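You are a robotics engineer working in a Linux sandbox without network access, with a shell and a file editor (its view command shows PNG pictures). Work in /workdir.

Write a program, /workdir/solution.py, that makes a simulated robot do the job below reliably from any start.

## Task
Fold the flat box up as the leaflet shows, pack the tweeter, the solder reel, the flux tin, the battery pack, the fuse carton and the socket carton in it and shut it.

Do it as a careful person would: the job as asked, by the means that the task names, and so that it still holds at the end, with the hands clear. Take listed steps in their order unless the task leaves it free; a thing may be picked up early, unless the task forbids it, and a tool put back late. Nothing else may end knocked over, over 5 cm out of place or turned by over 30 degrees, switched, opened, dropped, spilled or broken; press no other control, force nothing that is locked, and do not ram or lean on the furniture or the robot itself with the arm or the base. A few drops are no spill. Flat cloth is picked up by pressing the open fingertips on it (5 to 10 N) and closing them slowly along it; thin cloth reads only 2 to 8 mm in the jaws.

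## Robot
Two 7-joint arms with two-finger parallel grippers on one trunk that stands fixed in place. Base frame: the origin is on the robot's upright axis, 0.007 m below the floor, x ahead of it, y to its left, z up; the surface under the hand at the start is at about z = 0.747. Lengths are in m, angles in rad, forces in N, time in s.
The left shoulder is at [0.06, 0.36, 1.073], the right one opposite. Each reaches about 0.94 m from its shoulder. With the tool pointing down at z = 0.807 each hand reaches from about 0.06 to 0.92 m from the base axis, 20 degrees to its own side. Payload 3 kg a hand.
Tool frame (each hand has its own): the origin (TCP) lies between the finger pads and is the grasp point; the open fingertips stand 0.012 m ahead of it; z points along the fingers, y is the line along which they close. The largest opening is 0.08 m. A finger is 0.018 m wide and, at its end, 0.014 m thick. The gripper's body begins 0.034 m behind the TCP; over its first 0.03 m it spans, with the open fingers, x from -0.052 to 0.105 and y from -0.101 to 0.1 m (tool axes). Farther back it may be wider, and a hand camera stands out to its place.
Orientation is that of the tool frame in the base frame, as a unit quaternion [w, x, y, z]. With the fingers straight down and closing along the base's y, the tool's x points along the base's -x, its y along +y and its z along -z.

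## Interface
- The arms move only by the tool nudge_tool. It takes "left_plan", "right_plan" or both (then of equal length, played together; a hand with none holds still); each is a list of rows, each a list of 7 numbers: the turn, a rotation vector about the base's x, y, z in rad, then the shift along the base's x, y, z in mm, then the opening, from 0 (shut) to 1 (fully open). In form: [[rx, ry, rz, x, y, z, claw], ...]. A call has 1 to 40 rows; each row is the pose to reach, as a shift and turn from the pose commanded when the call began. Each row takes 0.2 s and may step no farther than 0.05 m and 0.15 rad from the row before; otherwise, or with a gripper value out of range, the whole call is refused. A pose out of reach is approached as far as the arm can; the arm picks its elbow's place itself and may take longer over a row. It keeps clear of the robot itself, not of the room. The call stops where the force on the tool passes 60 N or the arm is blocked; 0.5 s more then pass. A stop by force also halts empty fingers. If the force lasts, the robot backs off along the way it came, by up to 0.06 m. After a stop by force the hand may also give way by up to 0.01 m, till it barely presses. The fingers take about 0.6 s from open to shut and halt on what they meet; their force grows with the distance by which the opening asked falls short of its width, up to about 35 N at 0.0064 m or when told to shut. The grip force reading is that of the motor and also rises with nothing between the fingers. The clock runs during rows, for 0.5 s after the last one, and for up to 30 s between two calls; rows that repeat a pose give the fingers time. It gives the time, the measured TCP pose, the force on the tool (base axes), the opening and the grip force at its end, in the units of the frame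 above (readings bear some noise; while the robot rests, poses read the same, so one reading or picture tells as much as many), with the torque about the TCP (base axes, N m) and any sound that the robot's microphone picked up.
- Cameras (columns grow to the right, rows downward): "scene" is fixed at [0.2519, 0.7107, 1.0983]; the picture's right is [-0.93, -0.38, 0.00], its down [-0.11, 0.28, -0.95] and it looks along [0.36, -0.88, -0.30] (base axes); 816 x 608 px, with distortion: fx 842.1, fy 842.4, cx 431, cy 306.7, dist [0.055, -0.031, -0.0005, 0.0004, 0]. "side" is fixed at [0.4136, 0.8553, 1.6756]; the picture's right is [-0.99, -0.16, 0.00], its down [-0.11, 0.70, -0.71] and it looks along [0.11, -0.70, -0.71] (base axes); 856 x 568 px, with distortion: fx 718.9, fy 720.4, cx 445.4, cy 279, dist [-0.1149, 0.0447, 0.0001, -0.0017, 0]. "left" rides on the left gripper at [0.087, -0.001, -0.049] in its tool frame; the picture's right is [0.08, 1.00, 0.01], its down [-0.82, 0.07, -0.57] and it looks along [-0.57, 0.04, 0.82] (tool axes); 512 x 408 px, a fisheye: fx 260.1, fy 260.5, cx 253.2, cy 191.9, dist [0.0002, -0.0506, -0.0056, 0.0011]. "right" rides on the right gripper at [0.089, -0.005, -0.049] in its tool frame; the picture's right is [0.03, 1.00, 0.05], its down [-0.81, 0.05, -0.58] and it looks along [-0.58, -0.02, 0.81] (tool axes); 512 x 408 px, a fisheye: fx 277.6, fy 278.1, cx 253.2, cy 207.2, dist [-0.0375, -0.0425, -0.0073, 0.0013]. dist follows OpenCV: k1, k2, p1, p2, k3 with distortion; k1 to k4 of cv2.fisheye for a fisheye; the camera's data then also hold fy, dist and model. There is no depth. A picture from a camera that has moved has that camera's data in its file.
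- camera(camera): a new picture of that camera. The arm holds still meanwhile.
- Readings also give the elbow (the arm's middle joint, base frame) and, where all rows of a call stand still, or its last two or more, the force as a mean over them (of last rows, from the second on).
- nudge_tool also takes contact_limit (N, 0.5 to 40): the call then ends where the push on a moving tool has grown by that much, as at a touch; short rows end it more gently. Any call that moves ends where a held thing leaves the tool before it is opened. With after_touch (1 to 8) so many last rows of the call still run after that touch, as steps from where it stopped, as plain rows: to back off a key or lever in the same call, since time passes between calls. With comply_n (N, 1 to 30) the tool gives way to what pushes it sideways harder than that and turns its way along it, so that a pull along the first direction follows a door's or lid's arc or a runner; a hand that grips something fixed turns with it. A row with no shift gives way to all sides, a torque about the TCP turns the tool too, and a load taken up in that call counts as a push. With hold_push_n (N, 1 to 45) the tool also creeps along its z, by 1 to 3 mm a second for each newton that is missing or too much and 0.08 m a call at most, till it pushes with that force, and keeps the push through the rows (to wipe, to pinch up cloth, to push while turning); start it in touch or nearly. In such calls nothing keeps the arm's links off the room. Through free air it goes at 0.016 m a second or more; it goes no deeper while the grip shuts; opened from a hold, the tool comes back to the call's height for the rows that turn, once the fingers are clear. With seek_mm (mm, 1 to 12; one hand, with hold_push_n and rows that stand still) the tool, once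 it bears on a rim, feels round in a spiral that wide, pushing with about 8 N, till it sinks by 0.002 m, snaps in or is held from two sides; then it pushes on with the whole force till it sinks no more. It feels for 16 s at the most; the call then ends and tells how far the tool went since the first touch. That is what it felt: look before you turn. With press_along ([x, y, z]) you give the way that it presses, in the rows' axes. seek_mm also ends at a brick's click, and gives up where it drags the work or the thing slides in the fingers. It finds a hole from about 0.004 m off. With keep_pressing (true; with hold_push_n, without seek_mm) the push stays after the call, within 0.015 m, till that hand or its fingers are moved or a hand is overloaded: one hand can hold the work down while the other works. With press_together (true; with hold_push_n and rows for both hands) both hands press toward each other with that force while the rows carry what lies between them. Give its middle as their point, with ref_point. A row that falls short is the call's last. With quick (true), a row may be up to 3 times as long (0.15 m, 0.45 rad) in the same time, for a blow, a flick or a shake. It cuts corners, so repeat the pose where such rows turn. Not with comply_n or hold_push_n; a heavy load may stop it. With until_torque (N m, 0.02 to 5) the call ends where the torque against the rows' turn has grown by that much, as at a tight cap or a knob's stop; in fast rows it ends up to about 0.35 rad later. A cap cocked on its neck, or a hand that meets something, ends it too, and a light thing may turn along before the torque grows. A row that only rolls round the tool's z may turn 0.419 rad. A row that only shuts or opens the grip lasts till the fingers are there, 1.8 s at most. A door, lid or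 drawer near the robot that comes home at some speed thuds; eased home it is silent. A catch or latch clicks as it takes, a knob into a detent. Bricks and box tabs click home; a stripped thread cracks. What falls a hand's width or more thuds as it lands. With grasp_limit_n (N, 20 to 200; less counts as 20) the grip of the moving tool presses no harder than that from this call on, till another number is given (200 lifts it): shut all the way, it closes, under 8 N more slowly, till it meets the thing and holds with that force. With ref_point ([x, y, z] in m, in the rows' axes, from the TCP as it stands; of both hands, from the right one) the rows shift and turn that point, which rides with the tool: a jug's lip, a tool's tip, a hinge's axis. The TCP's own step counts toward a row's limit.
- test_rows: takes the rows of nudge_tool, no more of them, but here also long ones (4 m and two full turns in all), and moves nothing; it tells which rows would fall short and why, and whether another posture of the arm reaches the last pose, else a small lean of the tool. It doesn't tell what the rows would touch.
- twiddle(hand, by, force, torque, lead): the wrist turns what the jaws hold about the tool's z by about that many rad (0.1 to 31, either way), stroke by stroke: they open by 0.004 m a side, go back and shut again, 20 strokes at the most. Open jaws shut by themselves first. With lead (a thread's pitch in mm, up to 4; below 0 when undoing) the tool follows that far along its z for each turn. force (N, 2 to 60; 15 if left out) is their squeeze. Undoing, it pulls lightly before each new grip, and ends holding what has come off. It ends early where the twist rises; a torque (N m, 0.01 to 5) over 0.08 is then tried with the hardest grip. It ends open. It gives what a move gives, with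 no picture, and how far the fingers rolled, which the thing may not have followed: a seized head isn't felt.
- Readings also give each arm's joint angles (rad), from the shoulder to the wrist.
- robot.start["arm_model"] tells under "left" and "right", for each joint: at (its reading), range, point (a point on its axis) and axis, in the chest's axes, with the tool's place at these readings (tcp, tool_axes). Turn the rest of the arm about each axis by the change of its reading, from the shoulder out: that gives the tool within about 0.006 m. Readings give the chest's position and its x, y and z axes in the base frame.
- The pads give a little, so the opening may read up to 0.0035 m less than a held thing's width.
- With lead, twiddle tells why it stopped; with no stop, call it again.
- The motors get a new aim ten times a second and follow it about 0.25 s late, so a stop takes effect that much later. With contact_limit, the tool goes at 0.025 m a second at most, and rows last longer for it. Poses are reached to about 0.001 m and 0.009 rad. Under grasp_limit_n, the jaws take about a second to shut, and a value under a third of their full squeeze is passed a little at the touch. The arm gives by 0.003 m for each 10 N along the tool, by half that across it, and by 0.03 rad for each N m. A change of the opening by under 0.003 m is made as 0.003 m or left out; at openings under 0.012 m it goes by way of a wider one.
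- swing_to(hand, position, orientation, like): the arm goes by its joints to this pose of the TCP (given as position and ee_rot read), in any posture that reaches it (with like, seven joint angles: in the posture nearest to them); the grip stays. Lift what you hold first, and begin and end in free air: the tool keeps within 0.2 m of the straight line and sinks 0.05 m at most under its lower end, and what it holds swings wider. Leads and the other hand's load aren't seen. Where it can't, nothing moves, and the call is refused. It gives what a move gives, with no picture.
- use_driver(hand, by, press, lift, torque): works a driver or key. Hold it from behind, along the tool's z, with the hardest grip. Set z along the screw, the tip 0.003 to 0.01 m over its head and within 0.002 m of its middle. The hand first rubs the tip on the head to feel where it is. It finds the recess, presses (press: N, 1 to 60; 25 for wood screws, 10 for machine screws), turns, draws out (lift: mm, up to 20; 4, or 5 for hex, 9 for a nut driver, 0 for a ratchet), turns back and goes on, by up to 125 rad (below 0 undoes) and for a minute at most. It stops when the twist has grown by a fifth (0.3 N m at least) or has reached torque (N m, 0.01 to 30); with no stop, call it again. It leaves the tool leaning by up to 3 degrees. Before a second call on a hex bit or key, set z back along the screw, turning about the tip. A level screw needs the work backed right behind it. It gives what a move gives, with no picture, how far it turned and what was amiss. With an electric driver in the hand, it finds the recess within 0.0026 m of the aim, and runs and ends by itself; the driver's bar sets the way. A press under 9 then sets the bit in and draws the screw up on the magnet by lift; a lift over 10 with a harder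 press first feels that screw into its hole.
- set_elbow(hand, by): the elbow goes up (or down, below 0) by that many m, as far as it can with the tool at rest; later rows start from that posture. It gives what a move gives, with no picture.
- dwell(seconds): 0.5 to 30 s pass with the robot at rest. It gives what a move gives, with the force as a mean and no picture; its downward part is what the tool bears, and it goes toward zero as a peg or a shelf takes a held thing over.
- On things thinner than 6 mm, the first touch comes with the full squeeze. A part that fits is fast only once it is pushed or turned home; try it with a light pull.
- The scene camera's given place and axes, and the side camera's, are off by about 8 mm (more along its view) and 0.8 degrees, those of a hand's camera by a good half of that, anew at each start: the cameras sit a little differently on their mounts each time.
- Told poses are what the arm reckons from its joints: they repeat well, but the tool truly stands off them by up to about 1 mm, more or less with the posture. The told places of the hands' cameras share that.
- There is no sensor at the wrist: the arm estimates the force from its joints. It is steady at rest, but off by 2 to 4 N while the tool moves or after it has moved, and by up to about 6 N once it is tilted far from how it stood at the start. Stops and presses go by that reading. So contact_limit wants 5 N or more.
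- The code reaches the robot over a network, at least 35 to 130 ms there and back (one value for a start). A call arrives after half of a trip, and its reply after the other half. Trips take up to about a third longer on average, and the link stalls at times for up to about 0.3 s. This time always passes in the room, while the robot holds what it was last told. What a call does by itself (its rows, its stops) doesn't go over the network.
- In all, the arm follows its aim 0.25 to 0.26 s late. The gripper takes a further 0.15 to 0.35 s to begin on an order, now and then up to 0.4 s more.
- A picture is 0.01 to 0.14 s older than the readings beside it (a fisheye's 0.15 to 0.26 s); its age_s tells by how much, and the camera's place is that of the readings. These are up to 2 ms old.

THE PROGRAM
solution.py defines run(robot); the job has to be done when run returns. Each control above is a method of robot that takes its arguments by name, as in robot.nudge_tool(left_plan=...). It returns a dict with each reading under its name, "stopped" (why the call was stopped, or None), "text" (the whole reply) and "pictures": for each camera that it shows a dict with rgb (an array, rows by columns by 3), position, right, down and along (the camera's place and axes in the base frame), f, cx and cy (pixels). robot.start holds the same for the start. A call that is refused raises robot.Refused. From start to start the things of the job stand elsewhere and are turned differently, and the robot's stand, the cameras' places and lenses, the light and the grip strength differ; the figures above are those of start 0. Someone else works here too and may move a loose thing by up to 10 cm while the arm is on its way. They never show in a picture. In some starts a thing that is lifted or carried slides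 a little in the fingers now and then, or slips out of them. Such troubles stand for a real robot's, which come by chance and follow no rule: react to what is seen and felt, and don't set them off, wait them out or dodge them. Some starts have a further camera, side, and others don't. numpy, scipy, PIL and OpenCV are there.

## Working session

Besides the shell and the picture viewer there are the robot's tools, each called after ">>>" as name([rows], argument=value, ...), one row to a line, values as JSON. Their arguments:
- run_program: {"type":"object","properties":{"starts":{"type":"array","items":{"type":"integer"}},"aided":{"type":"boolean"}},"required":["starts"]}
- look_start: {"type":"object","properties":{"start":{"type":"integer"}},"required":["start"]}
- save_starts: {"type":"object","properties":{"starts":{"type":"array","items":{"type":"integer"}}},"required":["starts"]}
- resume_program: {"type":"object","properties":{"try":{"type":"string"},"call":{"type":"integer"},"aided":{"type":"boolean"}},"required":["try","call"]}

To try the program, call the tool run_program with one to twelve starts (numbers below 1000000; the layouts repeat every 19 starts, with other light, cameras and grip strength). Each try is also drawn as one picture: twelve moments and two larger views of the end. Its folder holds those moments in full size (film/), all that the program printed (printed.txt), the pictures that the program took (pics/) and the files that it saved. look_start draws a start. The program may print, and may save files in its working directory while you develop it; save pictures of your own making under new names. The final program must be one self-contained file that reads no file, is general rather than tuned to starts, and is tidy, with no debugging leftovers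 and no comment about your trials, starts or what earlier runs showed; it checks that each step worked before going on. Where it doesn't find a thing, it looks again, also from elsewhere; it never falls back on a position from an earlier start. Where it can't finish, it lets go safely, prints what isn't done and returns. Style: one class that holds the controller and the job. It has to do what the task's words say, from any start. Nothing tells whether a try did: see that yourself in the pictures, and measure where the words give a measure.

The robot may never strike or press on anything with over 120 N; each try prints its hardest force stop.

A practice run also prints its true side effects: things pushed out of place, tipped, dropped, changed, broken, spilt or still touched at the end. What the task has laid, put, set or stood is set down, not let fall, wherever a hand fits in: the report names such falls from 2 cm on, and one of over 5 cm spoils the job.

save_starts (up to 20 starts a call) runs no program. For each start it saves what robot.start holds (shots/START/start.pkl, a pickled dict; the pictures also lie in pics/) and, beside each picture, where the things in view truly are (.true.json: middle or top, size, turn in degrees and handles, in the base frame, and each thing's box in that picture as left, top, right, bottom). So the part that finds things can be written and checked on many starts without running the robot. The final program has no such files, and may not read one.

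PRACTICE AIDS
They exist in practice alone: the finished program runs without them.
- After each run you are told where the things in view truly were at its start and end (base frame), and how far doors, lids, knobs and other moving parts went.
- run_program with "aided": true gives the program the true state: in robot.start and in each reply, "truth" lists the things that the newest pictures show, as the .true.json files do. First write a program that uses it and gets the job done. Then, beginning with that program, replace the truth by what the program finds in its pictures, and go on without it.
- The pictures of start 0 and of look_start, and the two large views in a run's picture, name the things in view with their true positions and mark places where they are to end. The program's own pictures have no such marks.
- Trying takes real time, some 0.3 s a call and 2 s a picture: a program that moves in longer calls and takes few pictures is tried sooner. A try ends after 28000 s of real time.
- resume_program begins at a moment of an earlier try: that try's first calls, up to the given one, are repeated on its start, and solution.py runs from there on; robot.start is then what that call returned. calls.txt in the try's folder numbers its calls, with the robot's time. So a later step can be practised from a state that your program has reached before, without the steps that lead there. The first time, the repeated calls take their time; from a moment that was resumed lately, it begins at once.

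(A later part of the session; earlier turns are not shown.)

```bash
cd /workdir/dev; sed -n 521,1030p job.py
```

```text
                self.move({hand: way[:1]}, 15)
                self.move({hand: way[1:]})
                self.lower({hand: end})
                break
            except RuntimeError as stop:
                print(f'Carrying the {name}: {stop}')
                if 'left the tool' in str(stop) or np.linalg.norm(self.aim[hand][0] - end[0]) < 10:
                    break
                self.balked.append(end)
        self.parts[name] = np.r_[self.aim[hand][0][:2], self.box[2], 180], ROUGH_SIZE
        free = opened(self.aim[hand], self.measured(hand)[2] + 12)
        self.move({hand: [free] * 3 + [raised(free, 25)]}, 7, grasp_limit_n=200)
        self.move({hand: [raised(free, 90)]}, 20)

    def clear_away(self, name):
        def harmless():
            return name in self.parts and not self.in_the_way(self.parts[name][0][:3], 34)

        if not harmless():
            hand = self.sight(name)
            if not harmless():
                self.take(hand, name)
                self.set_aside(hand, name)
                self.sight(name)
        return harmless()

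    def obstacles(self, but):
        """Points on top of all that stands on the bench, but for one part."""
        return np.concatenate([(CELLS + np.multiply.outer(self.box[2] + self.heights, Z))[self.heights > 0],
                               to_base(self.box, folded(self.angles)[0] + CARD / 2 * Z),
                               *[rim_of(*part) for name, part in self.parts.items() if name != but]])

    # ------------------------------------------------------------ making room

    def clutter(self, frame, low, high):
        return within(low, frame, CELLS[self.heights > 0], 10).sum() + 5 * within(high, frame, CELLS[self.heights >= TALL], 1).sum()

    def work_place(self):
        """The frame in which both arms reach all round the blank: square to the bench, near its front edge.

        The depths on offer keep the near panels' edges well off the bench's edge, on which a fingertip would catch.
        """
        def frame(depth, y):
            edge = self.bench[0] - (y - self.bench[1]) * sind(self.bench[3]) / cosd(self.bench[3])
            return np.array([edge + depth, y, self.box[2], self.box[3] + (self.bench[3] - self.box[3] + 90) % 180 - 90])

        def cost(place):
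            reach = from_shoulder('right', to_base(place, [[-175, 0, 0], [-165, 214, 0]]))[0].max()
            return (abs(place[0] - 520) + abs(place[1] - (30 if self.fore == 'left' else -80)) + 4 * max(reach - 772, 0)
                    + self.clutter(place, *FOLDING_ZONES))

        return min((frame(depth, y) for depth in (190, 175, 160, 112, 100, 88) for y in range(-150, 111, 10)), key=cost)

    def in_the_way(self, points, margin):
        zones = MOVING_ZONES if self.off_station() else FOLDING_ZONES[0]
        swept = [within(zones, frame, points, margin) for frame in np.linspace(self.box, self.station, 12)]
        return within(FOLDING_ZONES[0], self.station, points, margin) | np.any(swept, axis=0)

    def off_station(self):
        return (abs(self.box - self.station) > [25, 40, 9, 9]).any()

    def make_room(self):
        """Moves the loose parts out of the way. If a hand has met something, it first looks whether they have been moved."""
        self.inspect()
        if self.hindered:
            self.sight_all()
        for name in self.loose:
            self.achieve(f'moving the {name} aside', self.clear_away, name)

    def set_aside(self, hand, name):
        """Sets the held part down on the nearest bare wood that is out of the way and leaves room to grip it."""
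        taken = np.zeros(self.heights.shape, bool)
        cells = np.int32(np.round((self.obstacles(name) - CELLS[0, 0])[:, :2] / CELL))
        taken[tuple(np.clip(cells, 0, np.array(taken.shape) - 1).T)] = True
        reach, home = from_shoulder(hand, CELLS)
        spare = np.min([CELL * ndimage.distance_transform_edt(~taken) - 62,
                        CELL * ndimage.distance_transform_edt(self.heights < TALL) - 130,
                        -to_frame(self.bench, CELLS)[..., 0] - 55, 760 - reach, reach - 330], axis=0)
        tip, tool, _ = self.aim[hand]
        cost = apart(CELLS, tip) - 30 * np.minimum(spare, 0) + 1e4 * self.in_the_way(CELLS, 44)
        cost += sum(500 * (apart(CELLS, other[0]) < 60) for other in self.balked)
        best = np.unravel_index(cost.argmin(), cost.shape)
        pitch = np.degrees(np.arcsin(tool[2, 0]))
        self.carry(hand, name, (CELLS[best] + tip[2] * Z, turn(Z, home[best]) @ facing(0, -pitch), 0))

    def slide_box(self):
        """Slides the box to its station: by the front wall once that stands, before that between a finger at each end."""
        def beside(off, up=0):
            return {hand: pusher(0, finger=np.sign(y))(abs(y) + off, up + max(1, .6 + 9 * abs(sind(sways[hand]))), NARROW, 4, sways[hand])
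                    for hand, y in ends.items()}

        self.make_room()
        self.inspect()
        if (abs(self.box - self.station) < [8, 15, 9, 3]).all():
            return True
        if self.clicks:
            hold = {self.fore: on_front_wall()}
            self.grip_front_wall()
        else:
            ends = {self.fore: -177, self.aft: 319}
            sways = {hand: np.interp(from_shoulder(hand, to_base(self.box, y * Y))[0], (280, 400, 700), (16, 0, -10)) for hand, y in ends.items()}
            hold = beside(-2.5)
            self.come_down(beside(8, 4))
            self.work({hand: [beside(8)[hand], hold[hand]] for hand in HANDS}, 4)
        frames = np.linspace(self.box, self.station, 21)
        try:
            self.move({hand: [pose_to_base(frame, pose) for frame in frames] for hand, pose in hold.items()}, 10)
            self.box = frames[-1]
        finally:
            if self.aft in hold:
                self.part_hands(unit(self.aim[self.fore][0] - self.aim[self.aft][0]), 15, -15)
        self.rise()

    def move_back(self):
        """Moves the packed box to where a hand has room to lean toward the robot."""
        self.station = min((self.station + [by, 0, 0, 0] for by in (0, *range(20, 130, 10))),
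                           key=lambda place: abs(place[0] - 560) + self.clutter(place, *SHUTTING_ZONES))
        return self.slide_box()

    # ------------------------------------------------------------ folding

    def pin(self, hand, pose, force=20):
        """Holds the box down, with fingertips that touch it in this pose."""
        self.come_down({hand: raised(pose, 5)})
        unloaded = self.reply[hand + '_contact_force'][2]
        self.work({hand: [raised(pose, -9)]}, 4)
        missing = force + unloaded - self.reply[hand + '_contact_force'][2]
        if missing > 3:
            self.work({hand: [raised(pose, -9 - min(missing / 1.7, 8))]}, 4)

    def crease(self, spans, fold, *arguments):
        """Makes a fold, till its creases are seen to rest within these spans."""
        self.inspect()
        made, self.made = self.made, False
        if made and all(low < self.angles[name] < high for name, (low, high) in spans.items()):
            self.at_hand = {}
            return True
        self.keep_station()
        self.at_hand = spans
        fold(*arguments)
        self.made = True

    def keep_station(self):
        self.make_room()
        self.inspect()
        if self.off_station():
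            self.achieve('moving the box within reach', self.slide_box)

    def raise_edge(self, hand, pose, crease, length, top=48, tilt=3):
        """Walks a flat panel's edge up the back of a finger, and swings the panel up by it.

        Short panels need a firm push, which is gauged by how far the arm flexes.
        """
        edge, flex = crease + length, np.clip(280 / length, 3, 5.5)
        bite = 2 * flex
        self.come_down({hand: pose(edge + 8, 4, NARROW)})
        self.work({hand: [pose(edge + 8, -1, NARROW, 4, 0), pose(edge - 6, -1, NARROW, 4, 0), pose(edge - 6, 2, NARROW, 0, 0)]}, 4)
        for _ in range(3 if length < 50 else 2):
            self.work({hand: [pose(edge - bite + abs(twist) / 10, 2, NARROW, sway=sway + tilt, twist=twist) for sway, twist in WALK]})
            bite += np.clip(2 * (flex - apart(self.measured(hand)[0], self.aim[hand][0])), 0, flex / 2)
        arc = [pose(crease + length * cosd(angle) - np.interp(angle, (20, 48), (bite, 7.5)),
                    max(2, length * sind(angle) - 6 - length / 45), NARROW, sway=0)
               for angle in (0, 14, *range(20, top, 10), top)]
        self.work({hand: arc}, max(3, length / 14))

    def side_pusher(self, hand, y, stagger=0, swivel=0):
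        """The left hand takes the near side and the right hand the far one; they lean apart, for their wrists to pass."""
        mirror, s = (1 if each == 'left' else -1 for each in (self.fore, hand))
        return pusher(mirror * (swivel - 90 * s), (y - mirror * s * stagger) * Y, mirror, -13)

    def fold_side(self, s, y, crease, length):
        """Folds up a side wall or a wing with one hand, while the other holds the blank down across from it."""
        hand, other = HANDS[::s]
        push, hold = self.side_pusher(hand, y, 28), self.side_pusher(other, y, 48, 20)(52, CARD + 1, lean=2.5)
        ready = {each: [self.side_pusher(each, y, 70)(135 - gap / 2, 90, gap)] for each, gap in ((hand, NARROW), (other, WIDE))}
        self.work(ready)
        for each in HANDS:
            self.tuck_elbow(each)
        self.pin(other, hold, 28)
        self.raise_edge(hand, push, crease, length, tilt=-3)
        self.spread(hand)
        self.work({hand: [push(crease + 33, length - 14, NARROW)] * 3}, 8)
        self.work({hand: [push(crease + 35, 55, NARROW)] + ready[hand], other: [raised(hold, 55)] + ready[other]}, 20)

    def set_sides(self):
        """Bends both side walls far over, so that they spring back upright."""
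        push = {hand: self.side_pusher(hand, 0) for hand in HANDS}
        self.come_down({hand: pose(139, 25, NARROW) for hand, pose in push.items()})
        self.work({hand: [pose(120, 26, NARROW), pose(88, 26)] for hand, pose in push.items()}, 5)
        self.work({hand: [pose(*on_face(96.5, 36, angle), lean=-6) for angle in (135, 144, 153)] for hand, pose in push.items()}, 5)
        self.wait(4)
        self.work({hand: [pose(76, 52, lean=-6), pose(90, 95)] for hand, pose in push.items()}, 10)

    def pin_floor(self, force=20):
        self.pin(self.aft, (np.array([0, 60, CARD + 2]), facing(90, 0, 14), WIDE), force)

    def pin_front_wall(self, x):
        self.pin(self.fore, (np.array([x, -78, 50]), facing(-90, 0, -14), WIDE))

    def grip_front_wall(self):
        self.come_down({self.fore: opened(on_front_wall(), 30)})
        self.work({self.fore: [on_front_wall()] * 4}, grasp_limit_n=25)
        if not 5 < self.measured(self.fore)[2] < 14:
            raise RuntimeError('the front wall was missed')

    def fold_ear(self, name, top):
        """Swings an ear in with the shut fingers, far enough that it springs back square."""
        s, end, _ = np.sign(CREASES[name][0])
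        hand = self.fore if end < 0 else self.aft
        hinge = np.array([s * (98.5 - 1.5 * end), end * 78.4, 24])

        def pose(angle, off=0):
            along, behind = np.array([-s * sind(angle), end * cosd(angle), 0]), np.array([s * cosd(angle), end * sind(angle), 0])
            off += 4.5 + 11 * abs(cosd(angle)) + 6 * abs(sind(angle))
            return hinge + 42 * along + off * behind, facing(90 * end, 0, 10 * end), 0

        self.keep_station()
        if end < 0:
            self.pin_floor()
        else:
            self.pin_front_wall(-20 * s)
        self.come_down({hand: pose(0, 8)})
        self.work({hand: [pose(angle) for angle in np.linspace(0, top, 11)]}, 12)
        self.wait(4)
        self.work({hand: [pose(angle) for angle in np.linspace(top, 70, 5)] + [raised(pose(70), 60)]}, 20)
        self.rise()
        view, = self.look_from({hand: pose_to_base(self.box, ((60 * s, 100 * end, 135), facing(90 * end, 0, 10 * end), WIDE))})
        self.angles[name] = ear_angle(view, self.box, self.angles, name)
        return self.angles[name] > top / 2

    def lock_front(self):
        """The front wall is locked once both of its tabs have clicked, and it is felt to stand after it was let go."""
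        if self.clicks > 1:
            self.angles, self.at_hand = {**self.angles, **dict.fromkeys(LATCHED, 89.0)}, {}
            self.inspect()
            self.grip_front_wall()
            self.rise()
            return True
        self.inspect()
        if self.at_hand and not self.clicks:
            self.unfold_front()
        self.keep_station()
        self.fold_front()

    def unfold_front(self):
        """Lays a front wall that has sprung back flat again, for a fresh start."""
        self.pin_floor()
        way = [(np.array([0, y, z]), facing(0), WIDE) for y, z in ((-88, 42), (-155, 38), (-180, 25), (-195, 12), (-200, 1))]
        self.come_down({self.fore: way[0]})
        self.work({self.fore: way}, 5)
        self.wait(4)
        self.rise()
        self.angles.update(front=0.0, top=0.0, inner=0.0)
        self.clicks, self.at_hand = 0, {}

    def fold_front(self):
        """Raises the front wall and rolls the inner wall over the ears."""
        push = pusher(0, finger=-1)
        self.pin_floor(25)
        self.at_hand = LATCHED
        self.raise_edge(self.fore, push, 81.5, 95.5, 68)
        for out, z, lean in ((79, 86, 0), (63, 84, 0), (53, 75, 0), (52, 66, -4), (48, 57, -8), (46, 49, -10), (47, 40, -8)):
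            self.work({self.fore: [push(out, z, lean=lean)] * 3}, 6)
        self.work({self.aft: [((0, 60, 20), facing(90, 0, 14), WIDE), ((0, 200, 100), facing(90), WIDE)]}, 15)
        for out, z, lean in ((52, 34, -5), (50, 20, 0), (54, 9, 0), (58, 5, 0)):
            self.squeeze([push(out - FINGER, z, 84.5 - out, lean)])
        for _ in range(ATTEMPTS):
            self.press_tabs()
            if self.clicks > 1:
                break
        free = np.array([0, -78, 13]), facing(0, -15), WIDE
        self.squeeze([free] * 3 + [raised(free, 25)])
        self.rise()

    def press_tabs(self):
        """Squeezes the double wall shut, in several bites if its tabs drag, and presses them home with the palm.

        Firm jaws hold the tabs over their slots; jaws that only just touch let them slide all the way in.
        """
        def palm(z, gap):
            return (0, -78, z), facing(0, -15), gap

        low = (0, -78, 6.5), facing(0), 0
        for _ in range(12):
            self.squeeze([low] * 6)
            thickness = self.measured(self.fore)[2]
            self.squeeze([opened(low, thickness + 4)] * 3)
            if thickness < 10:
                break
        for gap in (0, thickness):
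            self.squeeze([palm(10, thickness + 4)] * 3)
            self.squeeze([palm(9, gap)] * 6, 20)
            for z in (3, -2, -5, -7, -9):
                if self.reply[self.fore + '_contact_force'][2] < 39:
                    self.squeeze([palm(z, gap)], 20)
            self.squeeze([palm(5, gap)], 20)
        self.squeeze([palm(11, 13), opened(low, 13)])

    def squeeze(self, way, force=200):
        """Moves the fore hand slowly about the double wall, whose giving way reads as a lost grip."""
        for _ in range(3):
            try:
                return self.work({self.fore: way}, 4, grasp_limit_n=force)
            except RuntimeError as stop:
                if 'left the tool' not in str(stop):
                    raise

    def fold_back(self):
        """Raises the back wall. The box is tilted for a moment, for a finger to get under the flat lid's end."""
        arc = [at_lid_end(slope, 192.5, 31 - slope / 8) for slope in range(27, 118, 9)]
        self.grip_front_wall()
        self.come_down({self.aft: pushing(330, 57, 18, -100)})
        self.work({self.fore: [on_front_wall(tilt) for tilt in range(0, 15, 2)]})
        self.work({self.aft: [pushing(295, 57, 18, -100)]}, 10)
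        self.work({self.fore: [on_front_wall(tilt) for tilt in range(14, -1, -2)] + [raised(on_front_wall(), -4)]})
        self.work({self.aft: arc}, 12)
        self.work({self.aft: arc[:1:-1] + [raised(arc[2], 100)]}, 20)
        self.rise()

    def lay_out_lid(self):
        """Lays the lid on the bench again, for its wings and flap."""
        push = pusher(0, -45 * X)
        arc = [push(radius * cosd(angle) - 25.5, CARD + radius * sind(angle)) for angle, radius in (
            (80, 212), (65, 208), (50, 200), (35, 192), (20, 190), (8, 190), (2, 190))]
        self.work({self.aft: [push(10, 255)]})
        self.pin_front_wall(0)
        self.work({self.aft: arc}, 20)
        self.work({self.aft: [push(164.5, 1)]}, 4)
        self.wait(4)
        self.work({self.aft: arc[-2:2:-1]}, 20)
        self.rise()

    def fold_flap(self):
        """Bends the lid's flap far over, so that it springs back square."""
        push, hold = pusher(0, -35 * X), (np.array([-10, 150, CARD + 2]), facing(-90, 0, -12), WIDE)
        self.work({self.aft: [push(327, 120, NARROW)]})
        self.tuck_elbow(self.aft)
        self.pin(self.fore, hold)
        self.raise_edge(self.aft, push, 279.6, 39.4)
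        self.spread(self.aft)
        arc = [push(*on_face(279.6, 31, angle)) for angle in (70, 90, 110, 125, 140, 150)]
        self.work({self.aft: [push(292, 22), *arc]}, 4)
        self.work({self.fore: [raised(hold, 20), ((-10, 120, 90), *hold[1:]), ((0, -40, 90), *hold[1:])]}, 15)
        self.work({self.aft: [push(*on_face(279.6, 31, 164))]}, 3)
        self.wait(4)
        self.work({self.aft: arc[::-1] + [push(305, 80)]}, 8)

    # ------------------------------------------------------------ packing and shutting

    def stowed(self, name):
        """Whether a part was last seen on the box's floor, clear of the other parts and of the slots yet to be filled."""
        places = {part: to_frame(self.box, place[:3])[:2] for part, (place, _) in self.parts.items()}
        inside = {part: place for part, place in places.items() if (abs(place) < [85, 66]).all()}
        return name in inside and all(np.linalg.norm(inside[name] - inside.get(other, SLOTS[other][:2])) > (33 if other in inside else 43)
                                      for other in PARTS if other != name)

    def stow(self, name):
        if not self.stowed(name):
            self.inspect()
        hand = self.sight(name)
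        if self.stowed(name):
            return True
        self.made = True
        if self.take(hand, name):
            x, y, heading = SLOTS[name]
            z = self.aim[hand][0][2] - self.box[2] + CARD
            self.carry(hand, name, pose_to_base(self.box, ((x, y, z), facing(heading), 0)))
        else:
            self.set_aside(hand, name)

    def pack(self):
        """Packs the parts that are not seen in the box."""
        view, self.made = self.close_up(self.fore, to_base(self.box, 20 * X)), False
        missing = [name for name in PARTS if not (self.stowed(name) and self.refit(view, name, 55) and self.stowed(name))]
        for name in missing:
            self.achieve(f'packing the {name}', self.stow, name)
        self.loose = ()
        return not self.made

    def shut(self):
        """Lowers the lid, with its wings and then its flap tucked in, till it lies level and hides the parts' colours."""
        self.inspect()
        view, = self.look_from({self.fore: pose_to_base(self.box, ((0, -20, 245), facing(-60), WIDE))})
        floor = to_base(self.box, lattice(np.arange(-80, 81, 4), np.arange(0, 61, 4), [18])[:, :, 0])
        if np.mean(np.ptp(np.nan_to_num(colours(view, floor)), axis=2) > .15) > .02:
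            self.keep_station()
            self.raise_lid()
            self.tuck_wings()
        elif self.angles['back'] + self.angles['lid'] > 172 and self.lid_height < 52:
            return True
        else:
            self.work({self.fore: [pushing(-160, 160, -20)]})
            self.work({self.aft: [raised(on_top(64), 80)]})
        self.tuck_flap()

    def raise_lid(self):
        """Sets the back wall's crease, and tips the lid forward while the fore hand keeps the box from sliding off."""
        arc = [at_lid_end(slope, 154.6, 17 - slope / 24) for slope in range(0, 118, 9)]
        self.grip_front_wall()
        self.come_down({self.aft: pushing(300, 10, 18, -100)})
        self.work({self.fore: [raised(on_front_wall(), -4)]})
        self.work({self.aft: arc}, 12)
        self.angles, self.at_hand = {**self.angles, 'back': 50, 'lid': 25}, SHUT
        self.wait(4)
        self.work({self.aft: arc[:4:-1]}, 20)
        free = opened(on_front_wall(), 30)
        self.work({self.fore: [free] * 4 + [raised(free, 50), ((0, -150, 110), facing(-90), WIDE)]}, 20, grasp_limit_n=200)
        self.tuck_elbow(self.fore)
        self.work({self.fore: [before_front_wall(-130, 60, 0), before_front_wall(-86, x=0)]}, 10)
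        self.work({self.aft: [at_lid_end(slope, 154.6, 30) for slope in range(45, 82, 9)]
                   + [astride_far_wing(122, *bend) for bend in ((62, 27), (76, 34), (88, 36))]}, 12)

    def tuck_wings(self):
        """Swings the lid down with both wings held in, till they lie between the side walls."""
        bends = [(88, 36), (92, 38), *np.linspace((92, 41), (90, 64), 9)]
        self.work({self.fore: [*ROUND_THE_CORNER[::-1], at_near_wing(135, 90, 60), at_near_wing(128, *bends[0])]}, 20)
        try:
            while bends and self.load() < 18:
                bend = bends.pop(0)
                self.work({self.fore: [at_near_wing(85, *bend)], self.aft: [astride_far_wing(85, *bend)]}, 4)
        finally:
            self.part_hands(axes_of(self.box)[:, 0], 45, -17)
        if bends:
            self.free_wings(bends)
        self.work({self.aft: [on_top(66, 122), on_top(79, 122)]}, 5, contact_limit=25)
        self.wait(4)
        self.work({self.aft: [on_top(62, 122), on_top(57)]}, 8)
        self.work({self.fore: [((140, -130, 90), facing(-90), WIDE)]}, 20)

    def free_wings(self, bends):
        """A box that has slid forward leaves the wings stuck on the ears. It is pushed back while the lid makes its last bends."""
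        self.work({self.fore: ROUND_THE_CORNER}, 20)
        for y in range(-130, -94, 5):
            self.work({self.fore: [before_front_wall(y)]})
            while bends and self.load() < 10:
                self.work({self.aft: [astride_far_wing(102, *bends.pop(0))]}, 4)
        self.work({self.fore: [before_front_wall(-135, 60)]}, 10)

    def tuck_flap(self):
        """Guides the flap in behind the front wall, and presses the lid home."""
        self.work({self.aft: [on_top(64)]}, 10)
        self.work({self.fore: [pushing(-140, 135, -20)]})
        self.tuck_elbow(self.fore)
        self.work({self.fore: [pushing(-115, 70, -35), pushing(-80, 61, -35)]}, 8)
        self.work({self.aft: [on_top(75), on_top(81)]}, 4)
        self.work({self.fore: [pushing(-59, 61, -35)]}, 4)
        self.work({self.fore: [pushing(-100, 65, -35), pushing(-215, 110, -1)]}, 20)
        for way in ([on_top(92)], [on_top(72), on_top(78, 122), on_top(91, 122)]):
            self.work({self.aft: way}, 5)
            self.wait(4)
        self.lid_height = self.measured(self.aft)[0][2] - self.box[2]
        self.rise()

    # ------------------------------------------------------------ the job

    def steps(self):
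        return [('finding the box', self.survey),
                ('moving the box within reach', self.slide_box),
                ('folding the near side', self.crease, {'side+': (33, 70)}, self.fold_side, 1, 0, 96.5, 45.5),
                ('folding the far side', self.crease, {'side-': (33, 70)}, self.fold_side, -1, 0, 96.5, 45.5),
                ('setting the sides upright', self.crease, UPRIGHT, self.set_sides),
                ('folding the near front ear', self.fold_ear, 'front ear+', 138),
                ('folding the far front ear', self.fold_ear, 'front ear-', 138),
                ('locking the front wall', self.lock_front),
                ('folding the near back ear', self.fold_ear, 'back ear+', 157),
                ('folding the far back ear', self.fold_ear, 'back ear-', 157),
                ('raising the back wall', self.crease, {'back': (25, 70), 'lid': (-10, 45)}, self.fold_back),
                ('laying out the lid', self.crease, {'back': (-10, 16), 'lid': (-6, 22)}, self.lay_out_lid),
                ('folding the near wing', self.crease, {'wing+': (40, 72)}, self.fold_side, 1, 220, 92, 38),
                ('folding the far wing', self.crease, {'wing-': (40, 72)}, self.fold_side, -1, 220, 92, 38),
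                ('folding the flap', self.crease, {'flap': (62, 125)}, self.fold_flap),
                ('packing the parts', self.pack),
                ('moving the box back', self.move_back),
                ('shutting the lid', self.shut)]

    def run(self):
        steps = self.steps()
        for k, step in enumerate(steps):
            try:
                self.achieve(*step)
            except TimeoutError as failure:
                self.back_off()
                return print(f'Gave up {failure}. Not done:', ', '.join(task for task, *_ in steps[k:]))
        print('The box is folded, packed and shut.')
```

```bash
cd /workdir/dev; ./F 132_start63 735 800 | cut -c1-210; cat F; cat R; cat S
```

```text
736 close_up:411 l[42 -277 246] f[-1 -1 0] r[-60 232 142] f[1 -1 0] b[0 1 1]
737 close_up:411 l[53 -294 250] f[-2 -1 1] r[-63 230 130] f[2 -1 1] b[0 1 1]
744 hover:255 r[-137 522 95] f[1 -2 0] g67 b[0 1 1]
747 take:479 r[-136 522 6] f[1 -1 1] g42 b[0 1 1]
748 carry:514 r[-136 521 66] f[0 -2 -3] g42 b[0 1 1]
749 carry:515 r[-64 268 93] f[0 0 0] g38 b[0 1 1]
750 carry:525 r[-64 268 118] f[0 -1 -1] g49 b[0 1 1]
751 carry:526 r[-65 268 183] f[2 0 -3] g49 b[0 1 1]
756 close_up:411 l[21 -243 241] f[-1 -2 0] r[-56 234 166] f[1 -2 -1] b[0 1 1]
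757 close_up:411 l[53 -294 250] f[-1 0 1] r[-62 230 129] f[2 -2 0] b[0 1 1]
760 close_up:411 l[37 -295 154] f[-1 -2 0] r[-45 359 226] f[1 -1 -2] b[0 1 1]
761 close_up:411 l[33 -296 131] f[-2 -1 1] r[-36 385 251] f[1 -3 -2] b[0 1 1]
766 close_up:411 l[37 -227 223] f[-1 -1 1] r[-52 382 157] f[2 0 1] b[0 1 1]
767 close_up:411 l[52 -294 250] f[-2 0 0] r[-55 381 130] f[1 -1 1] b[0 1 1]
771 hover:255 r[-92 74 96] f[2 -1 0] g59 b[0 1 1]
774 take:479 r[-92 74 6] f[1 -1 0] g3 b[0 1 1]
775 rise:269 l[52 -294 250] f[-2 -1 0] r[-92 74 111] f[1 -1 -1] g13 b[0 1 1]
787 close_up:411 l[286 -17 251] f[0 -2 2] r[-207 197 130] f[2 1 1] b[16 113 1] y55
790 close_up:411 l[281 -24 197] f[0 -3 0] r[-193 172 183] f[3 0 -1] b[16 113 1] y55
791 close_up:411 l[277 -30 157] f[-1 -3 1] r[-267 254 224] f[3 -1 0] b[16 113 1] y55
792 close_up:411 l[276 -34 130] f[-1 -2 1] r[-315 308 250] f[2 1 0] b[16 113 1] y55
#!/bin/bash
/workdir/dev/L $1 $2 $3 | sed 's/fold_front://; s/press_tabs:/p/; s/raise_edge:/re/; s/ y-\?0//; s/ fe[+-]=[0-9]*//g; s/-0\b/0/g'
#!/bin/bash
# R state:first:last[:split] ...  -> resume script that picks the state by the robot's clock
cat > /workdir/solution.py <<EOF
import sys; sys.path.insert(0,'/workdir/dev')
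from wrap import *
def run(robot):
    job.ATTEMPTS=3
    st,a,b,*sp=min((x.split(':') for x in '$*'.split()),key=lambda x:abs(pickle.load(open(f'/workdir/runs/{x[0]}.pkl','rb'))['reply']['clock']-robot.start['clock']))
    j=Dev(robot,st); j.split=int(sp[0]) if sp else 0
    try: j.go(int(a),int(b))
    except (RuntimeError,TimeoutError) as e: print(e)
EOF
#!/bin/bash
# short summary of runs
for d in /workdir/runs/$1*; do echo "== $(basename $d)"; sed 's/ b\[[^]]*\] y-\?[0-9]*//; s/stopped in row [0-9]* //; s/the force on the tool //; s/changed by as much.*/touch/; s/passed its limit at//; s/(the reading.*//; s/ hand)//; s/ [0-9]*s #/ #/' $d/rep.txt | tr -d "[]'" | tr -s ' ' | tr '\n' '|' | cut -c1-1500; echo; done
```

```bash
cd /workdir/dev; cat geo.py
```

```text
from contextlib import suppress
from itertools import product

import cv2
import numpy as np
from scipy import ndimage
from scipy.optimize import least_squares, linear_sum_assignment
from scipy.spatial.transform import Rotation

X, Y, Z = np.eye(3)
HANDS = ('left', 'right')


# ---------------------------------------------------------------- geometry

def sind(a):
    return np.sin(np.radians(a))


def cosd(a):
    return np.cos(np.radians(a))


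def unit(v):
    return v / (np.linalg.norm(v, axis=-1, keepdims=True) + 1e-9)


def apart(a, b):
    """The distance between places, seen from above."""
    return np.linalg.norm(a[..., :2] - b[..., :2], axis=-1)


def turn(axis, degrees=1.0):
    return cv2.Rodrigues(np.asarray(axis, float) * np.radians(degrees))[0]


def axes_of(frame):
    """A frame is (x, y, z, yaw). It is mirrored where need be, so that its x always points to the robot."""
    return turn(Z, frame[3]) * [1 if cosd(frame[3]) < 0 else -1, 1, 1]


def to_base(frame, points):
    return np.asarray(points, float) @ axes_of(frame).T + frame[:3]


def to_frame(frame, points):
    return (np.asarray(points, float) - frame[:3]) @ axes_of(frame)


def lattice(*axes):
    return np.stack(np.meshgrid(*axes, indexing='ij'), -1)


# ---------------------------------------------------------------- the box

def cutting_plan():
    """Each panel's parent and outline in the flat blank; its crease joins the first and last corner."""
    def band(*half):
        return np.array([*half, *[(-x, y) for x, y in half[::-1]]])

    plan = {'floor': (None, band((96.5, -81.5), (96.5, 81.5))),
            'front': ('floor', band((97.5, -81.5), (97.5, -126.5))),
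            'top': ('front', band((94, -126.5), (94, -133.6))),
            'inner': ('top', band((94, -133.6), (92, -177), (70, -177), (70, -179.5), (37, -179.5), (37, -177))),
            'back': ('floor', band((96.5, 81.5), (96.5, 126.5))),
            'lid': ('back', band((93, 126.5), (93, 279.6))),
            'flap': ('lid', band((88.5, 279.6), (76.5, 319)))}
    for s, tag in ((1, '+'), (-1, '-')):
        for name, parent, corners in (
                ('side', 'floor', [(96.5, -78.4), (142, -78.4), (142, 78.4), (96.5, 78.4)]),
                ('front ear', 'side' + tag, [(99.5, -78.4), (99.5, -137.5), (129.5, -137.5), (140.5, -117), (140.5, -78.4)]),
                ('back ear', 'side' + tag, [(99.5, 78.4), (99.5, 132), (129.5, 132), (140.5, 112), (140.5, 78.4)]),
                ('wing', 'lid', [(92, 133), (106, 140), (118, 152), (126, 165), (130, 177), (130, 261.5), (92, 275)])):
            plan[name + tag] = (parent, np.array(corners) * [s, 1])
    return plan


PANELS = cutting_plan()
CARD = 3.0


def edge_marks(corners, spacing=6.0):
    """Points along a panel's outline, in its middle plane, with their outward directions."""
    sense = np.sign(cv2.contourArea(np.float32(corners), oriented=True))
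    points, outward = [], []
    for a, b in zip(corners, np.roll(corners, -1, 0)):
        n = int(np.ceil(np.linalg.norm(b - a) / spacing))
        points += [[*(a + (b - a) * (k + .5) / n), CARD / 2] for k in range(n)]
        outward += [sense * np.cross([*unit(b - a), 0], Z)] * n
    return np.array(points), np.array(outward)


MARKS = {name: edge_marks(corners) for name, (_, corners) in PANELS.items()}
OWNER = np.concatenate([[name] * len(points) for name, (points, _) in MARKS.items()])
CREASES = {name: (np.array([*c[0], CARD / 2]), np.sign(cv2.contourArea(np.float32(c), oriented=True))
                  * np.array([*unit(c[0] - c[-1]), 0])) for name, (_, c) in PANELS.items()}


def folded(angles):
    """The edge marks of the box with these crease angles: places, outward directions, face normals."""
    placed, marks = {None: (np.eye(3), np.zeros(3))}, []
    for name, (parent, _) in PANELS.items():
        R, t = placed[parent]
        pivot, axis = CREASES[name]
        fold = turn(axis, angles.get(name, 0))
        R, t = placed[name] = R @ fold, t + R @ (pivot - fold @ pivot)
        points, outward = MARKS[name]
        marks.append([points @ R.T + t, outward @ R.T, np.tile(R[:, 2], (len(points), 1))])
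    return np.concatenate(marks, axis=1)


# ---------------------------------------------------------------- pictures

def eye(view):
    """The camera's place and axes, corrected for how it sits on its bracket."""
    return view['at'] + view['axes'] @ view['seat'][:3], view['axes'] @ turn(view['seat'][3:])


def project(view, points):
    at, axes = eye(view)
    x, y, z = np.moveaxis((points - at) @ axes, -1, 0)
    r = np.hypot(x, y) + 1e-9
    angle = np.minimum(np.arctan2(r, z), 1.2)
    scale = angle * np.polyval([*view['dist'][::-1], 1], angle ** 2) / r
    return np.stack([x * scale * view['f'] + view['cx'], y * scale * view['fy'] + view['cy']], -1)


def sample(image, pixels):
    pixels = np.float32(pixels)
    return cv2.remap(image, pixels[..., 0], pixels[..., 1], cv2.INTER_LINEAR, borderValue=(np.nan,) * 4)


def make_view(picture, tcp, tool, gap, seat):
    """A hand camera's picture, blanked outside the lens and where the hand itself shows."""
    view = {key: picture[key] for key in ('f', 'fy', 'cx', 'cy', 'dist')}
    view.update(at=np.array(picture['position']) * 1000, seat=seat,
                axes=Rotation.from_matrix(np.column_stack([picture[k] for k in ('right', 'down', 'along')])).as_matrix())
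    rgb = cv2.GaussianBlur(np.float32(picture['rgb']), (0, 0), .7)
    clear = np.zeros(rgb.shape[:2], np.uint8)
    cv2.circle(clear, (round(view['cx']), round(view['cy'])), round(.47 * rgb.shape[1]), 1, -1)
    for s in (1, -1):
        for ys, zs in (((gap / 2 - 6, gap / 2 + 21), (-12, 20)), ((gap / 2 - 6, gap / 2 + 36), (-34, -4)), ((0, 110), (-45, -27))):
            corners = lattice([-10, 14], s * np.linspace(*ys, 4), zs).reshape(-1, 3) @ tool.T + tcp
            cv2.fillConvexPoly(clear, cv2.convexHull(np.int32(project(view, corners))), 0)
    rgb[clear == 0] = np.nan
    view.update(rgb=rgb, grey=rgb.mean(2))
    return view


def outline(view, frame, angles, whole=False):
    """The marks on the box's silhouette: their numbers, face offsets, pixels and outward pixel directions."""
    points, outward, normal = folded(angles)
    squareness = (unit(to_frame(frame, eye(view)[0]) - points) * normal).sum(1)
    offset = np.sign(squareness)[:, None] * CARD / 2
    points = points + normal * offset
    pixels, ahead, out = project(view, to_base(frame, [points, points + np.cross(normal, outward), points + outward]))
    across = unit((ahead - pixels)[:, ::-1] * [1, -1])
    across *= np.sign((across * (out - pixels)).sum(1))[:, None]
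    drawn = pixels - pixels.min(0) + 8
    covered = np.zeros(np.int32(drawn.max(0) + 9)[::-1], np.float32)
    for name in PANELS:
        cv2.fillPoly(covered, [np.int32(np.round(drawn[OWNER == name]))], 1)
    beyond = sample(covered, drawn[:, None] + across[:, None] * np.array([[2.5], [5]]))
    seen = sample(view['grey'], pixels[:, None] + across[:, None] * np.array([[-4], [4]]))
    keep = np.flatnonzero((beyond.max(1) < .5) & (whole | np.isfinite(seen).all(1)) & (abs(squareness) > .15))
    return keep, offset[keep], pixels[keep], across[keep]


def find_edges(view, pixels, across, reach):
    """Along each direction, the offset of the best step from light to dark, and whether there is one."""
    steps = np.arange(-reach - 1, reach + 1.1, .25)
    line = sample(view['grey'], pixels[:, None] + across[:, None] * steps[:, None])
    drop = cv2.GaussianBlur(np.nan_to_num(line[:, :-8] - line[:, 8:]), (7, 1), 0)
    best = (drop * (1 - .4 * (steps[4:-4] / reach) ** 2)).argmax(1)
    rows = np.arange(len(best))
    return steps[best + 4], (drop[rows, best] > .08 * line[rows, best]) & (abs(steps[best + 4]) < reach)


def search_box(views, frame, angles, shifts, turns):
    """The few frames, among these shifts and turns, whose silhouette is lightest inside and darkest outside."""
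    points, outward, _ = folded(angles)
    shifts = lattice(*shifts, [0]).reshape(-1, 1, 3)
    score = np.zeros((len(turns), len(shifts)))
    for view in views:
        keep = outline(view, frame, angles, whole=True)[0][::7]
        for i, by in enumerate(turns):
            inside, outside = (sample(view['grey'], project(view, shifts + to_base(frame + [0, 0, 0, by], marks)))
                               for marks in points[keep] + np.multiply.outer([-10, 10], outward[keep]))
            score[i] += np.nansum(np.clip(np.log((inside + 4) / (outside + 4)), -.3, .5), axis=1)
    return [frame + [*shifts[score[i].argmax(), 0], turns[i]] for i in np.argsort(-score.max(1))[:6]]


def fit_box(views, frame, angles, loose=(), calibrate=False, level=True, reaches=(16, 8, 4, 3)):
    """Fits the frame and the loose creases to the pictures; with calibrate, also the height and the cameras' seats."""
    seats = list({id(view['seat']): view['seat'] for view in views}.values()) if calibrate else []
    prior = np.concatenate([frame, [angles[name] for name in loose], np.zeros(6 * len(seats))])
    spread = np.concatenate([[30, 30, 20 if calibrate and level else .01, 10], [10] * len(loose), [3, 3, 5, .35, .35, .35] * len(seats)])
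    state = np.concatenate([prior[:4 + len(loose)], *seats])

    def unpack(values):
        for seat, part in zip(seats, values[4 + len(loose):].reshape(-1, 6)):
            seat[:] = part
        return values[:4], {**angles, **dict(zip(loose, values[4:]))}

    def misfit(values):
        now, bends = unpack(values)
        points, _, normal = folded(bends)
        errors = [((project(view, to_base(now, points[keep] + normal[keep] * offset)) - goal) * across).sum(1)
                  for view, keep, offset, goal, across in matches]
        errors = np.concatenate([[], *errors]) / (reach / 6)
        return np.concatenate([np.sign(errors) * np.sqrt(np.log1p(errors ** 2)), 2 * (values - prior) / spread])

    for reach in reaches:
        matches = []
        for view in views:
            keep, offset, pixels, across = outline(view, *unpack(state))
            if len(keep):
                shift, ok = find_edges(view, pixels, across, reach)
                matches.append((view, keep[ok], offset[ok], (pixels + across * shift[:, None])[ok], across[ok]))
        state = least_squares(misfit, state, x_scale='jac', ftol=1e-3, max_nfev=12).x
    return unpack(state)


def support(views, frame, angles):
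    """For each mark on the box's silhouette, 1 where it lies on an edge in its picture, else -1."""
    hits = []
    for view in views:
        keep, _, pixels, across = outline(view, frame, angles)
        if len(keep):
            hits += list(find_edges(view, pixels, across, 2)[1])
    return np.where(hits, 1, -1)


def agreement(views, frame, angles):
    marks = support(views, frame, angles)
    return np.sum(marks > 0) / max(len(marks), 40)


def ear_angle(view, frame, angles, name):
    """An ear that is folded in stands within the box's silhouette, but its cut top edge shows as a brown line."""
    def brownness(angle):
        points, outward, normal = folded({**angles, name: angle})[:, OWNER == name]
        lines = to_base(frame, points + np.multiply.outer([0, -4.5, 4.5], normal))[:, outward[:, 2] > .7]
        tint = np.log(sample(view['rgb'], project(view, lines)) + 1) @ [1, 0, -1]
        return np.nan_to_num(tint[0] - tint[1:].mean(0)).mean()

    best = max(range(40, 125, 2), key=brownness)
    return best if brownness(best) > .05 else 0


def find_box(views, guess, angles, span, turns):
    """The box's frame, within these spans and turns of a guess."""
    shifts = [np.arange(-half, half + 1, 16) for half in span]
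    frames = [fit_box(views, frame, angles, reaches=(20, 10, 6))[0] for frame in search_box(views, guess, angles, shifts, turns)]
    return max(frames, key=lambda frame: agreement(views, frame, angles))


# ---------------------------------------------------------------- the bench and the parts

CELL = 4.0
TALL = 400
CELLS = lattice(np.arange(200, 1060, CELL), np.arange(-800, 720, CELL), [0.0])[:, :, 0]

# hue (None for black), usual size, whether round, share of the height (from the top) that has the hue
PARTS = {'tweeter': (None, (42, 42, 19), True, .3),
         'solder reel': (133, (42, 42, 20), True, 1),
         'flux tin': (48, (41, 41, 18), True, .3),
         'battery pack': (221, (52, 30, 16), False, 1),
         'fuse carton': (0, (47, 30, 18), False, .8),
         'socket carton': (23, (48, 32, 20), False, .8)}


def morph(image, operation, cells):
    return cv2.morphologyEx(np.float32(image), operation, cv2.getStructuringElement(cv2.MORPH_ELLIPSE, (cells, cells)))


def colours(view, points):
    """The colours at these points, as shares of the card's white."""
    return np.float32(sample(view['rgb'], project(view, points)) / view['white'])


def against(rgb, wood):
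    """How much lighter than the wood these colours are, and how their tint differs (logarithms)."""
    ratio = np.log((rgb + .02) / (wood + .02))
    return ratio.mean(-1), ratio - ratio.mean(-1, keepdims=True)


def unlike(rgb, wood):
    """Over 1 for colours that the wood does not take on, even in a shadow."""
    light, tint = against(rgb, wood)
    return np.nan_to_num(np.hypot(np.maximum(light / .3, -light / .7), np.linalg.norm(tint, axis=-1) / .13))


def likeness(rgb, hue, wood):
    """How strongly each pixel shows a part's colour."""
    if hue is None:
        light, tint = against(rgb, wood)
        dark = np.clip(.1 - light - np.maximum(tint @ [1, 0, -1], -.4), 0, 1.2) / 2
        return np.nan_to_num(dark * np.clip(2 - np.ptp(rgb, axis=-1) / .12, 0, 1))
    h, s, v = cv2.split(cv2.cvtColor(np.nan_to_num(rgb), cv2.COLOR_RGB2HSV))
    floor, width, gain = (np.ptp(wood), 22, 1) if hue < 90 else (.03, 45, 2)
    return gain * np.maximum(s * v - floor, 0) * np.exp(-(((h - hue + 180) % 360 - 180) / width) ** 2)


def score_parts(views, wood, height):
    """For each part and cell, how much a patch of that part's colour and size shows there, white print included."""
    total, weights = 0, .01
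    for view in views:
        top = colours(view, CELLS + [0, 0, height + 17])
        nearness = 300 / np.linalg.norm(CELLS + [0, 0, height] - view['at'], axis=2)
        weight = morph(np.isfinite(top[..., 0]), cv2.MORPH_ERODE, 13) * nearness ** 4
        white = np.nan_to_num(np.maximum(top[..., 2] - wood[2] - .05, 0))
        patches = []
        for hue, _, disc, _ in PARTS.values():
            patch = likeness(top, hue, wood)
            if hue is not None:
                patch = np.minimum(morph(patch, cv2.MORPH_DILATE, 9), patch + 2 * white)
            patch = morph(patch, cv2.MORPH_CLOSE, 5)
            patches.append(cv2.GaussianBlur(morph(patch, cv2.MORPH_OPEN, 7) - morph(patch, cv2.MORPH_OPEN, 19), (0, 0), 2.5))
        total, weights = total + weight * np.array(patches), weights + weight
    return np.float32(total / weights)


def find_parts(views, wood, allowed, height):
    """Where the parts are, of those that show."""
    scores = score_parts(views, wood, height)
    best = scores.max(0)
    rows, cols = np.nonzero((best == morph(best, cv2.MORPH_DILATE, 13)) & (best > .06) & allowed)
    table = scores[:, rows, cols]
    return {list(PARTS)[i]: CELLS[rows[j], cols[j]] + [0, 0, height]
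            for i, j in zip(*linear_sum_assignment(-table)) if table[i, j] > .06}


def fit_silhouette(hull, slant, size, disc):
    """Fits a disc or a block of about this size, seen at a slant, to an outline: misfit, middle, yaw and scale."""
    angles, yaws = np.arange(0, 360, 6), np.arange(90, 270, 2)[:, None]
    ways = np.column_stack([cosd(angles), sind(angles)])
    extent = (hull @ ways.T).max(0)
    middle = 2 * extent @ ways / len(ways)
    extent = extent - ways @ middle - size[2] / 2 * abs(ways @ slant)
    radius = size[0] / 2 if disc else 2
    models = radius + (size[0] / 2 - radius) * abs(cosd(angles - yaws)) + (size[1] / 2 - radius) * abs(sind(angles - yaws))
    scales = np.clip(models @ extent / (models ** 2).sum(1), .88, 1.14)
    misfits = np.sqrt(np.mean((extent - scales[:, None] * models) ** 2, axis=1))
    best = misfits.argmin()
    return misfits[best], middle, yaws[best, 0], scales[best]


def patches(like, dark):
    """The strength of each peak and the patch round it. Dark ones are cut at several levels, and rid of narrow shadows."""
    peaks, count = ndimage.label((like == ndimage.maximum_filter(like, 41)) & (like > .15))
    for number, cut in product(range(1, count + 1), (.5, .65, .8) if dark else (.3,)):
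        peak = like[peaks == number][0]
        labels = ndimage.label(cv2.morphologyEx(np.uint8(like > cut * peak), cv2.MORPH_CLOSE, np.ones((5, 5))))[0]
        patch = labels == labels[peaks == number][0]
        labels, pieces = ndimage.label(morph(ndimage.binary_fill_holes(patch), cv2.MORPH_OPEN, 33) if dark else patch)
        yield from ((peak, labels == piece + 1) for piece in range(pieces))


def fit_part(view, name, near, wood, others, span):
    """The frame and the size, as it lies, of a part that shows near this place and not at the others' places; or None."""
    hue, (length, width, height), disc, share = PARTS[name]
    faces = [((length, width, height), disc, share), ((length, height * (share if disc else 1), width), False, 1 - disc * .7),
             ((width, height, length), False, 1 - disc * .7)]
    middle = near[:3] + height / 2 * Z
    top = colours(view, lattice(*[np.arange(-span, span)] * 2, [0])[:, :, 0] + middle)
    like = cv2.GaussianBlur(likeness(top, hue, wood), (0, 0), .8)
    whole = cv2.erode(np.uint8(np.isfinite(top[..., 0])), None, iterations=2, borderValue=0)
    fits = []
    for peak, patch in patches(cv2.morphologyEx(like, cv2.MORPH_TOPHAT, np.ones((61, 61))), hue is None):
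        hull = cv2.convexHull(np.argwhere(patch))[:, 0] - span + middle[:2]
        slant = (hull.mean(0) - view['at'][:2]) / (view['at'][2] - middle[2])
        for k, (size, round_face, shown) in enumerate(faces):
            misfit, place, yaw, scale = fit_silhouette(hull, slant * shown, size, round_face)
            place -= slant * (size[2] * (1 - shown / 2) - height / 2) * (not disc or round_face)
            if misfit < 2.5 and whole[patch].all() and all(apart(place, other) > 22 for other in others):
                doubt = misfit + .4 * (k > 0) + apart(place, near) / 100 - 2 * peak
                fits.append((doubt, (np.r_[place, near[2], yaw], scale * np.maximum(size, height))))
    return min(fits, key=lambda fit: fit[0])[1] if fits else None


def find_rim(tops, through, heading, offsets, turns, half):
    """The straight line of strongest colour change near a given one: a point on it and its inward heading."""
    def strength(offset, by):
        inward = turn(Z, heading + by)
        line = through + inward[:, 0] * offset + np.outer(np.arange(-half, half, 8), inward[:, 1])
        cells = (line + np.multiply.outer([6, -6], inward[:, :1].T) - CELLS[0, 0])[..., 1::-1] / CELL
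        light, tint = against(*np.concatenate([sample(top, cells) for top in tops], axis=1))
        steps = np.column_stack([light, 4 * tint])[np.isfinite(light)]
        return np.linalg.norm(np.median(steps, axis=0)) if len(steps) > 40 else 0

    offset, by = max(lattice(offsets, turns).reshape(-1, 2), key=lambda line: strength(*line))
    return through + turn(Z, heading + by)[:, 0] * offset, heading + by


def smooth_wood(top, where):
    """The colour that bare wood would have in each cell of this picture."""
    x, y, _ = np.moveaxis(CELLS / 1000, -1, 0)
    where = where & np.isfinite(top[..., 0])
    x, y = np.clip(x, x[where].min(), x[where].max()), np.clip(y, y[where].min(), y[where].max())
    terms, logs = np.stack([x ** 0, x, y, x * x, x * y, y * y], -1), np.log(top + .02)
    fit = np.median(logs[where], axis=0)
    for _ in range(4):
        error = np.linalg.norm(logs - fit, axis=2)
        near = where & (error <= np.percentile(error[where], 75))
        fit = terms @ np.linalg.lstsq(terms[near], logs[near], rcond=None)[0]
    return np.exp(fit) - .02


def chart_bench(views, frame):
    """The wood's colour, the bench's frame at its front right corner, and how high things may stand on each cell."""
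    blank = np.zeros(CELLS.shape[:2], np.uint8)
    marks = (to_base(frame, folded({})[0]) - CELLS[0, 0])[:, 1::-1] / CELL
    for name in PANELS:
        cv2.fillPoly(blank, [np.int32(np.round(marks[OWNER == name]))], 1)
    blank = morph(blank, cv2.MORPH_DILATE, 7) > 0
    tops = [np.where(blank[..., None], np.nan, colours(view, CELLS + [0, 0, frame[2]])) for view in views]

    front, heading = find_rim(tops, 255 * X, 0, np.arange(0, frame[0] - 310, 4), np.arange(-14, 15), 500)
    deep = turn(Z, heading)[:, 0]
    end, _ = find_rim(tops, front + 220 * deep, heading + 90, np.arange(-780, -430, 4), [0], 200)
    bench = np.array([*(end - 220 * deep)[:2], frame[2], heading + 180])
    ahead, beyond, _ = np.moveaxis(to_frame(bench, CELLS), -1, 0)

    open_bench = (ahead < -8) & (beyond < -8) & ~blank
    wood = np.nanmedian(np.array(tops)[:, open_bench & (ahead > -380)], axis=(0, 1))
    even = [top / smooth_wood(top, open_bench & (ahead > -400)) * wood for top in tops]
    top = np.ma.median(np.ma.masked_invalid(even), axis=0).filled(np.nan)
    taken = open_bench & (unlike(top, wood) > 1)
    distance, nearest = ndimage.distance_transform_edt(np.isnan(top[..., 0]) & open_bench, return_indices=True)
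    suspect = taken[tuple(nearest)] & (distance < 10)
    bulky = morph(morph(suspect, cv2.MORPH_CLOSE, 3), cv2.MORPH_OPEN, 19)
    bulky = morph(morph(bulky, cv2.MORPH_DILATE, 11) * suspect, cv2.MORPH_CLOSE, 15)
    heights = np.where((bulky > 0) | (beyond > 0), TALL, 16 * ndimage.binary_opening(taken, np.ones((2, 2))))
    return wood, bench, heights
```

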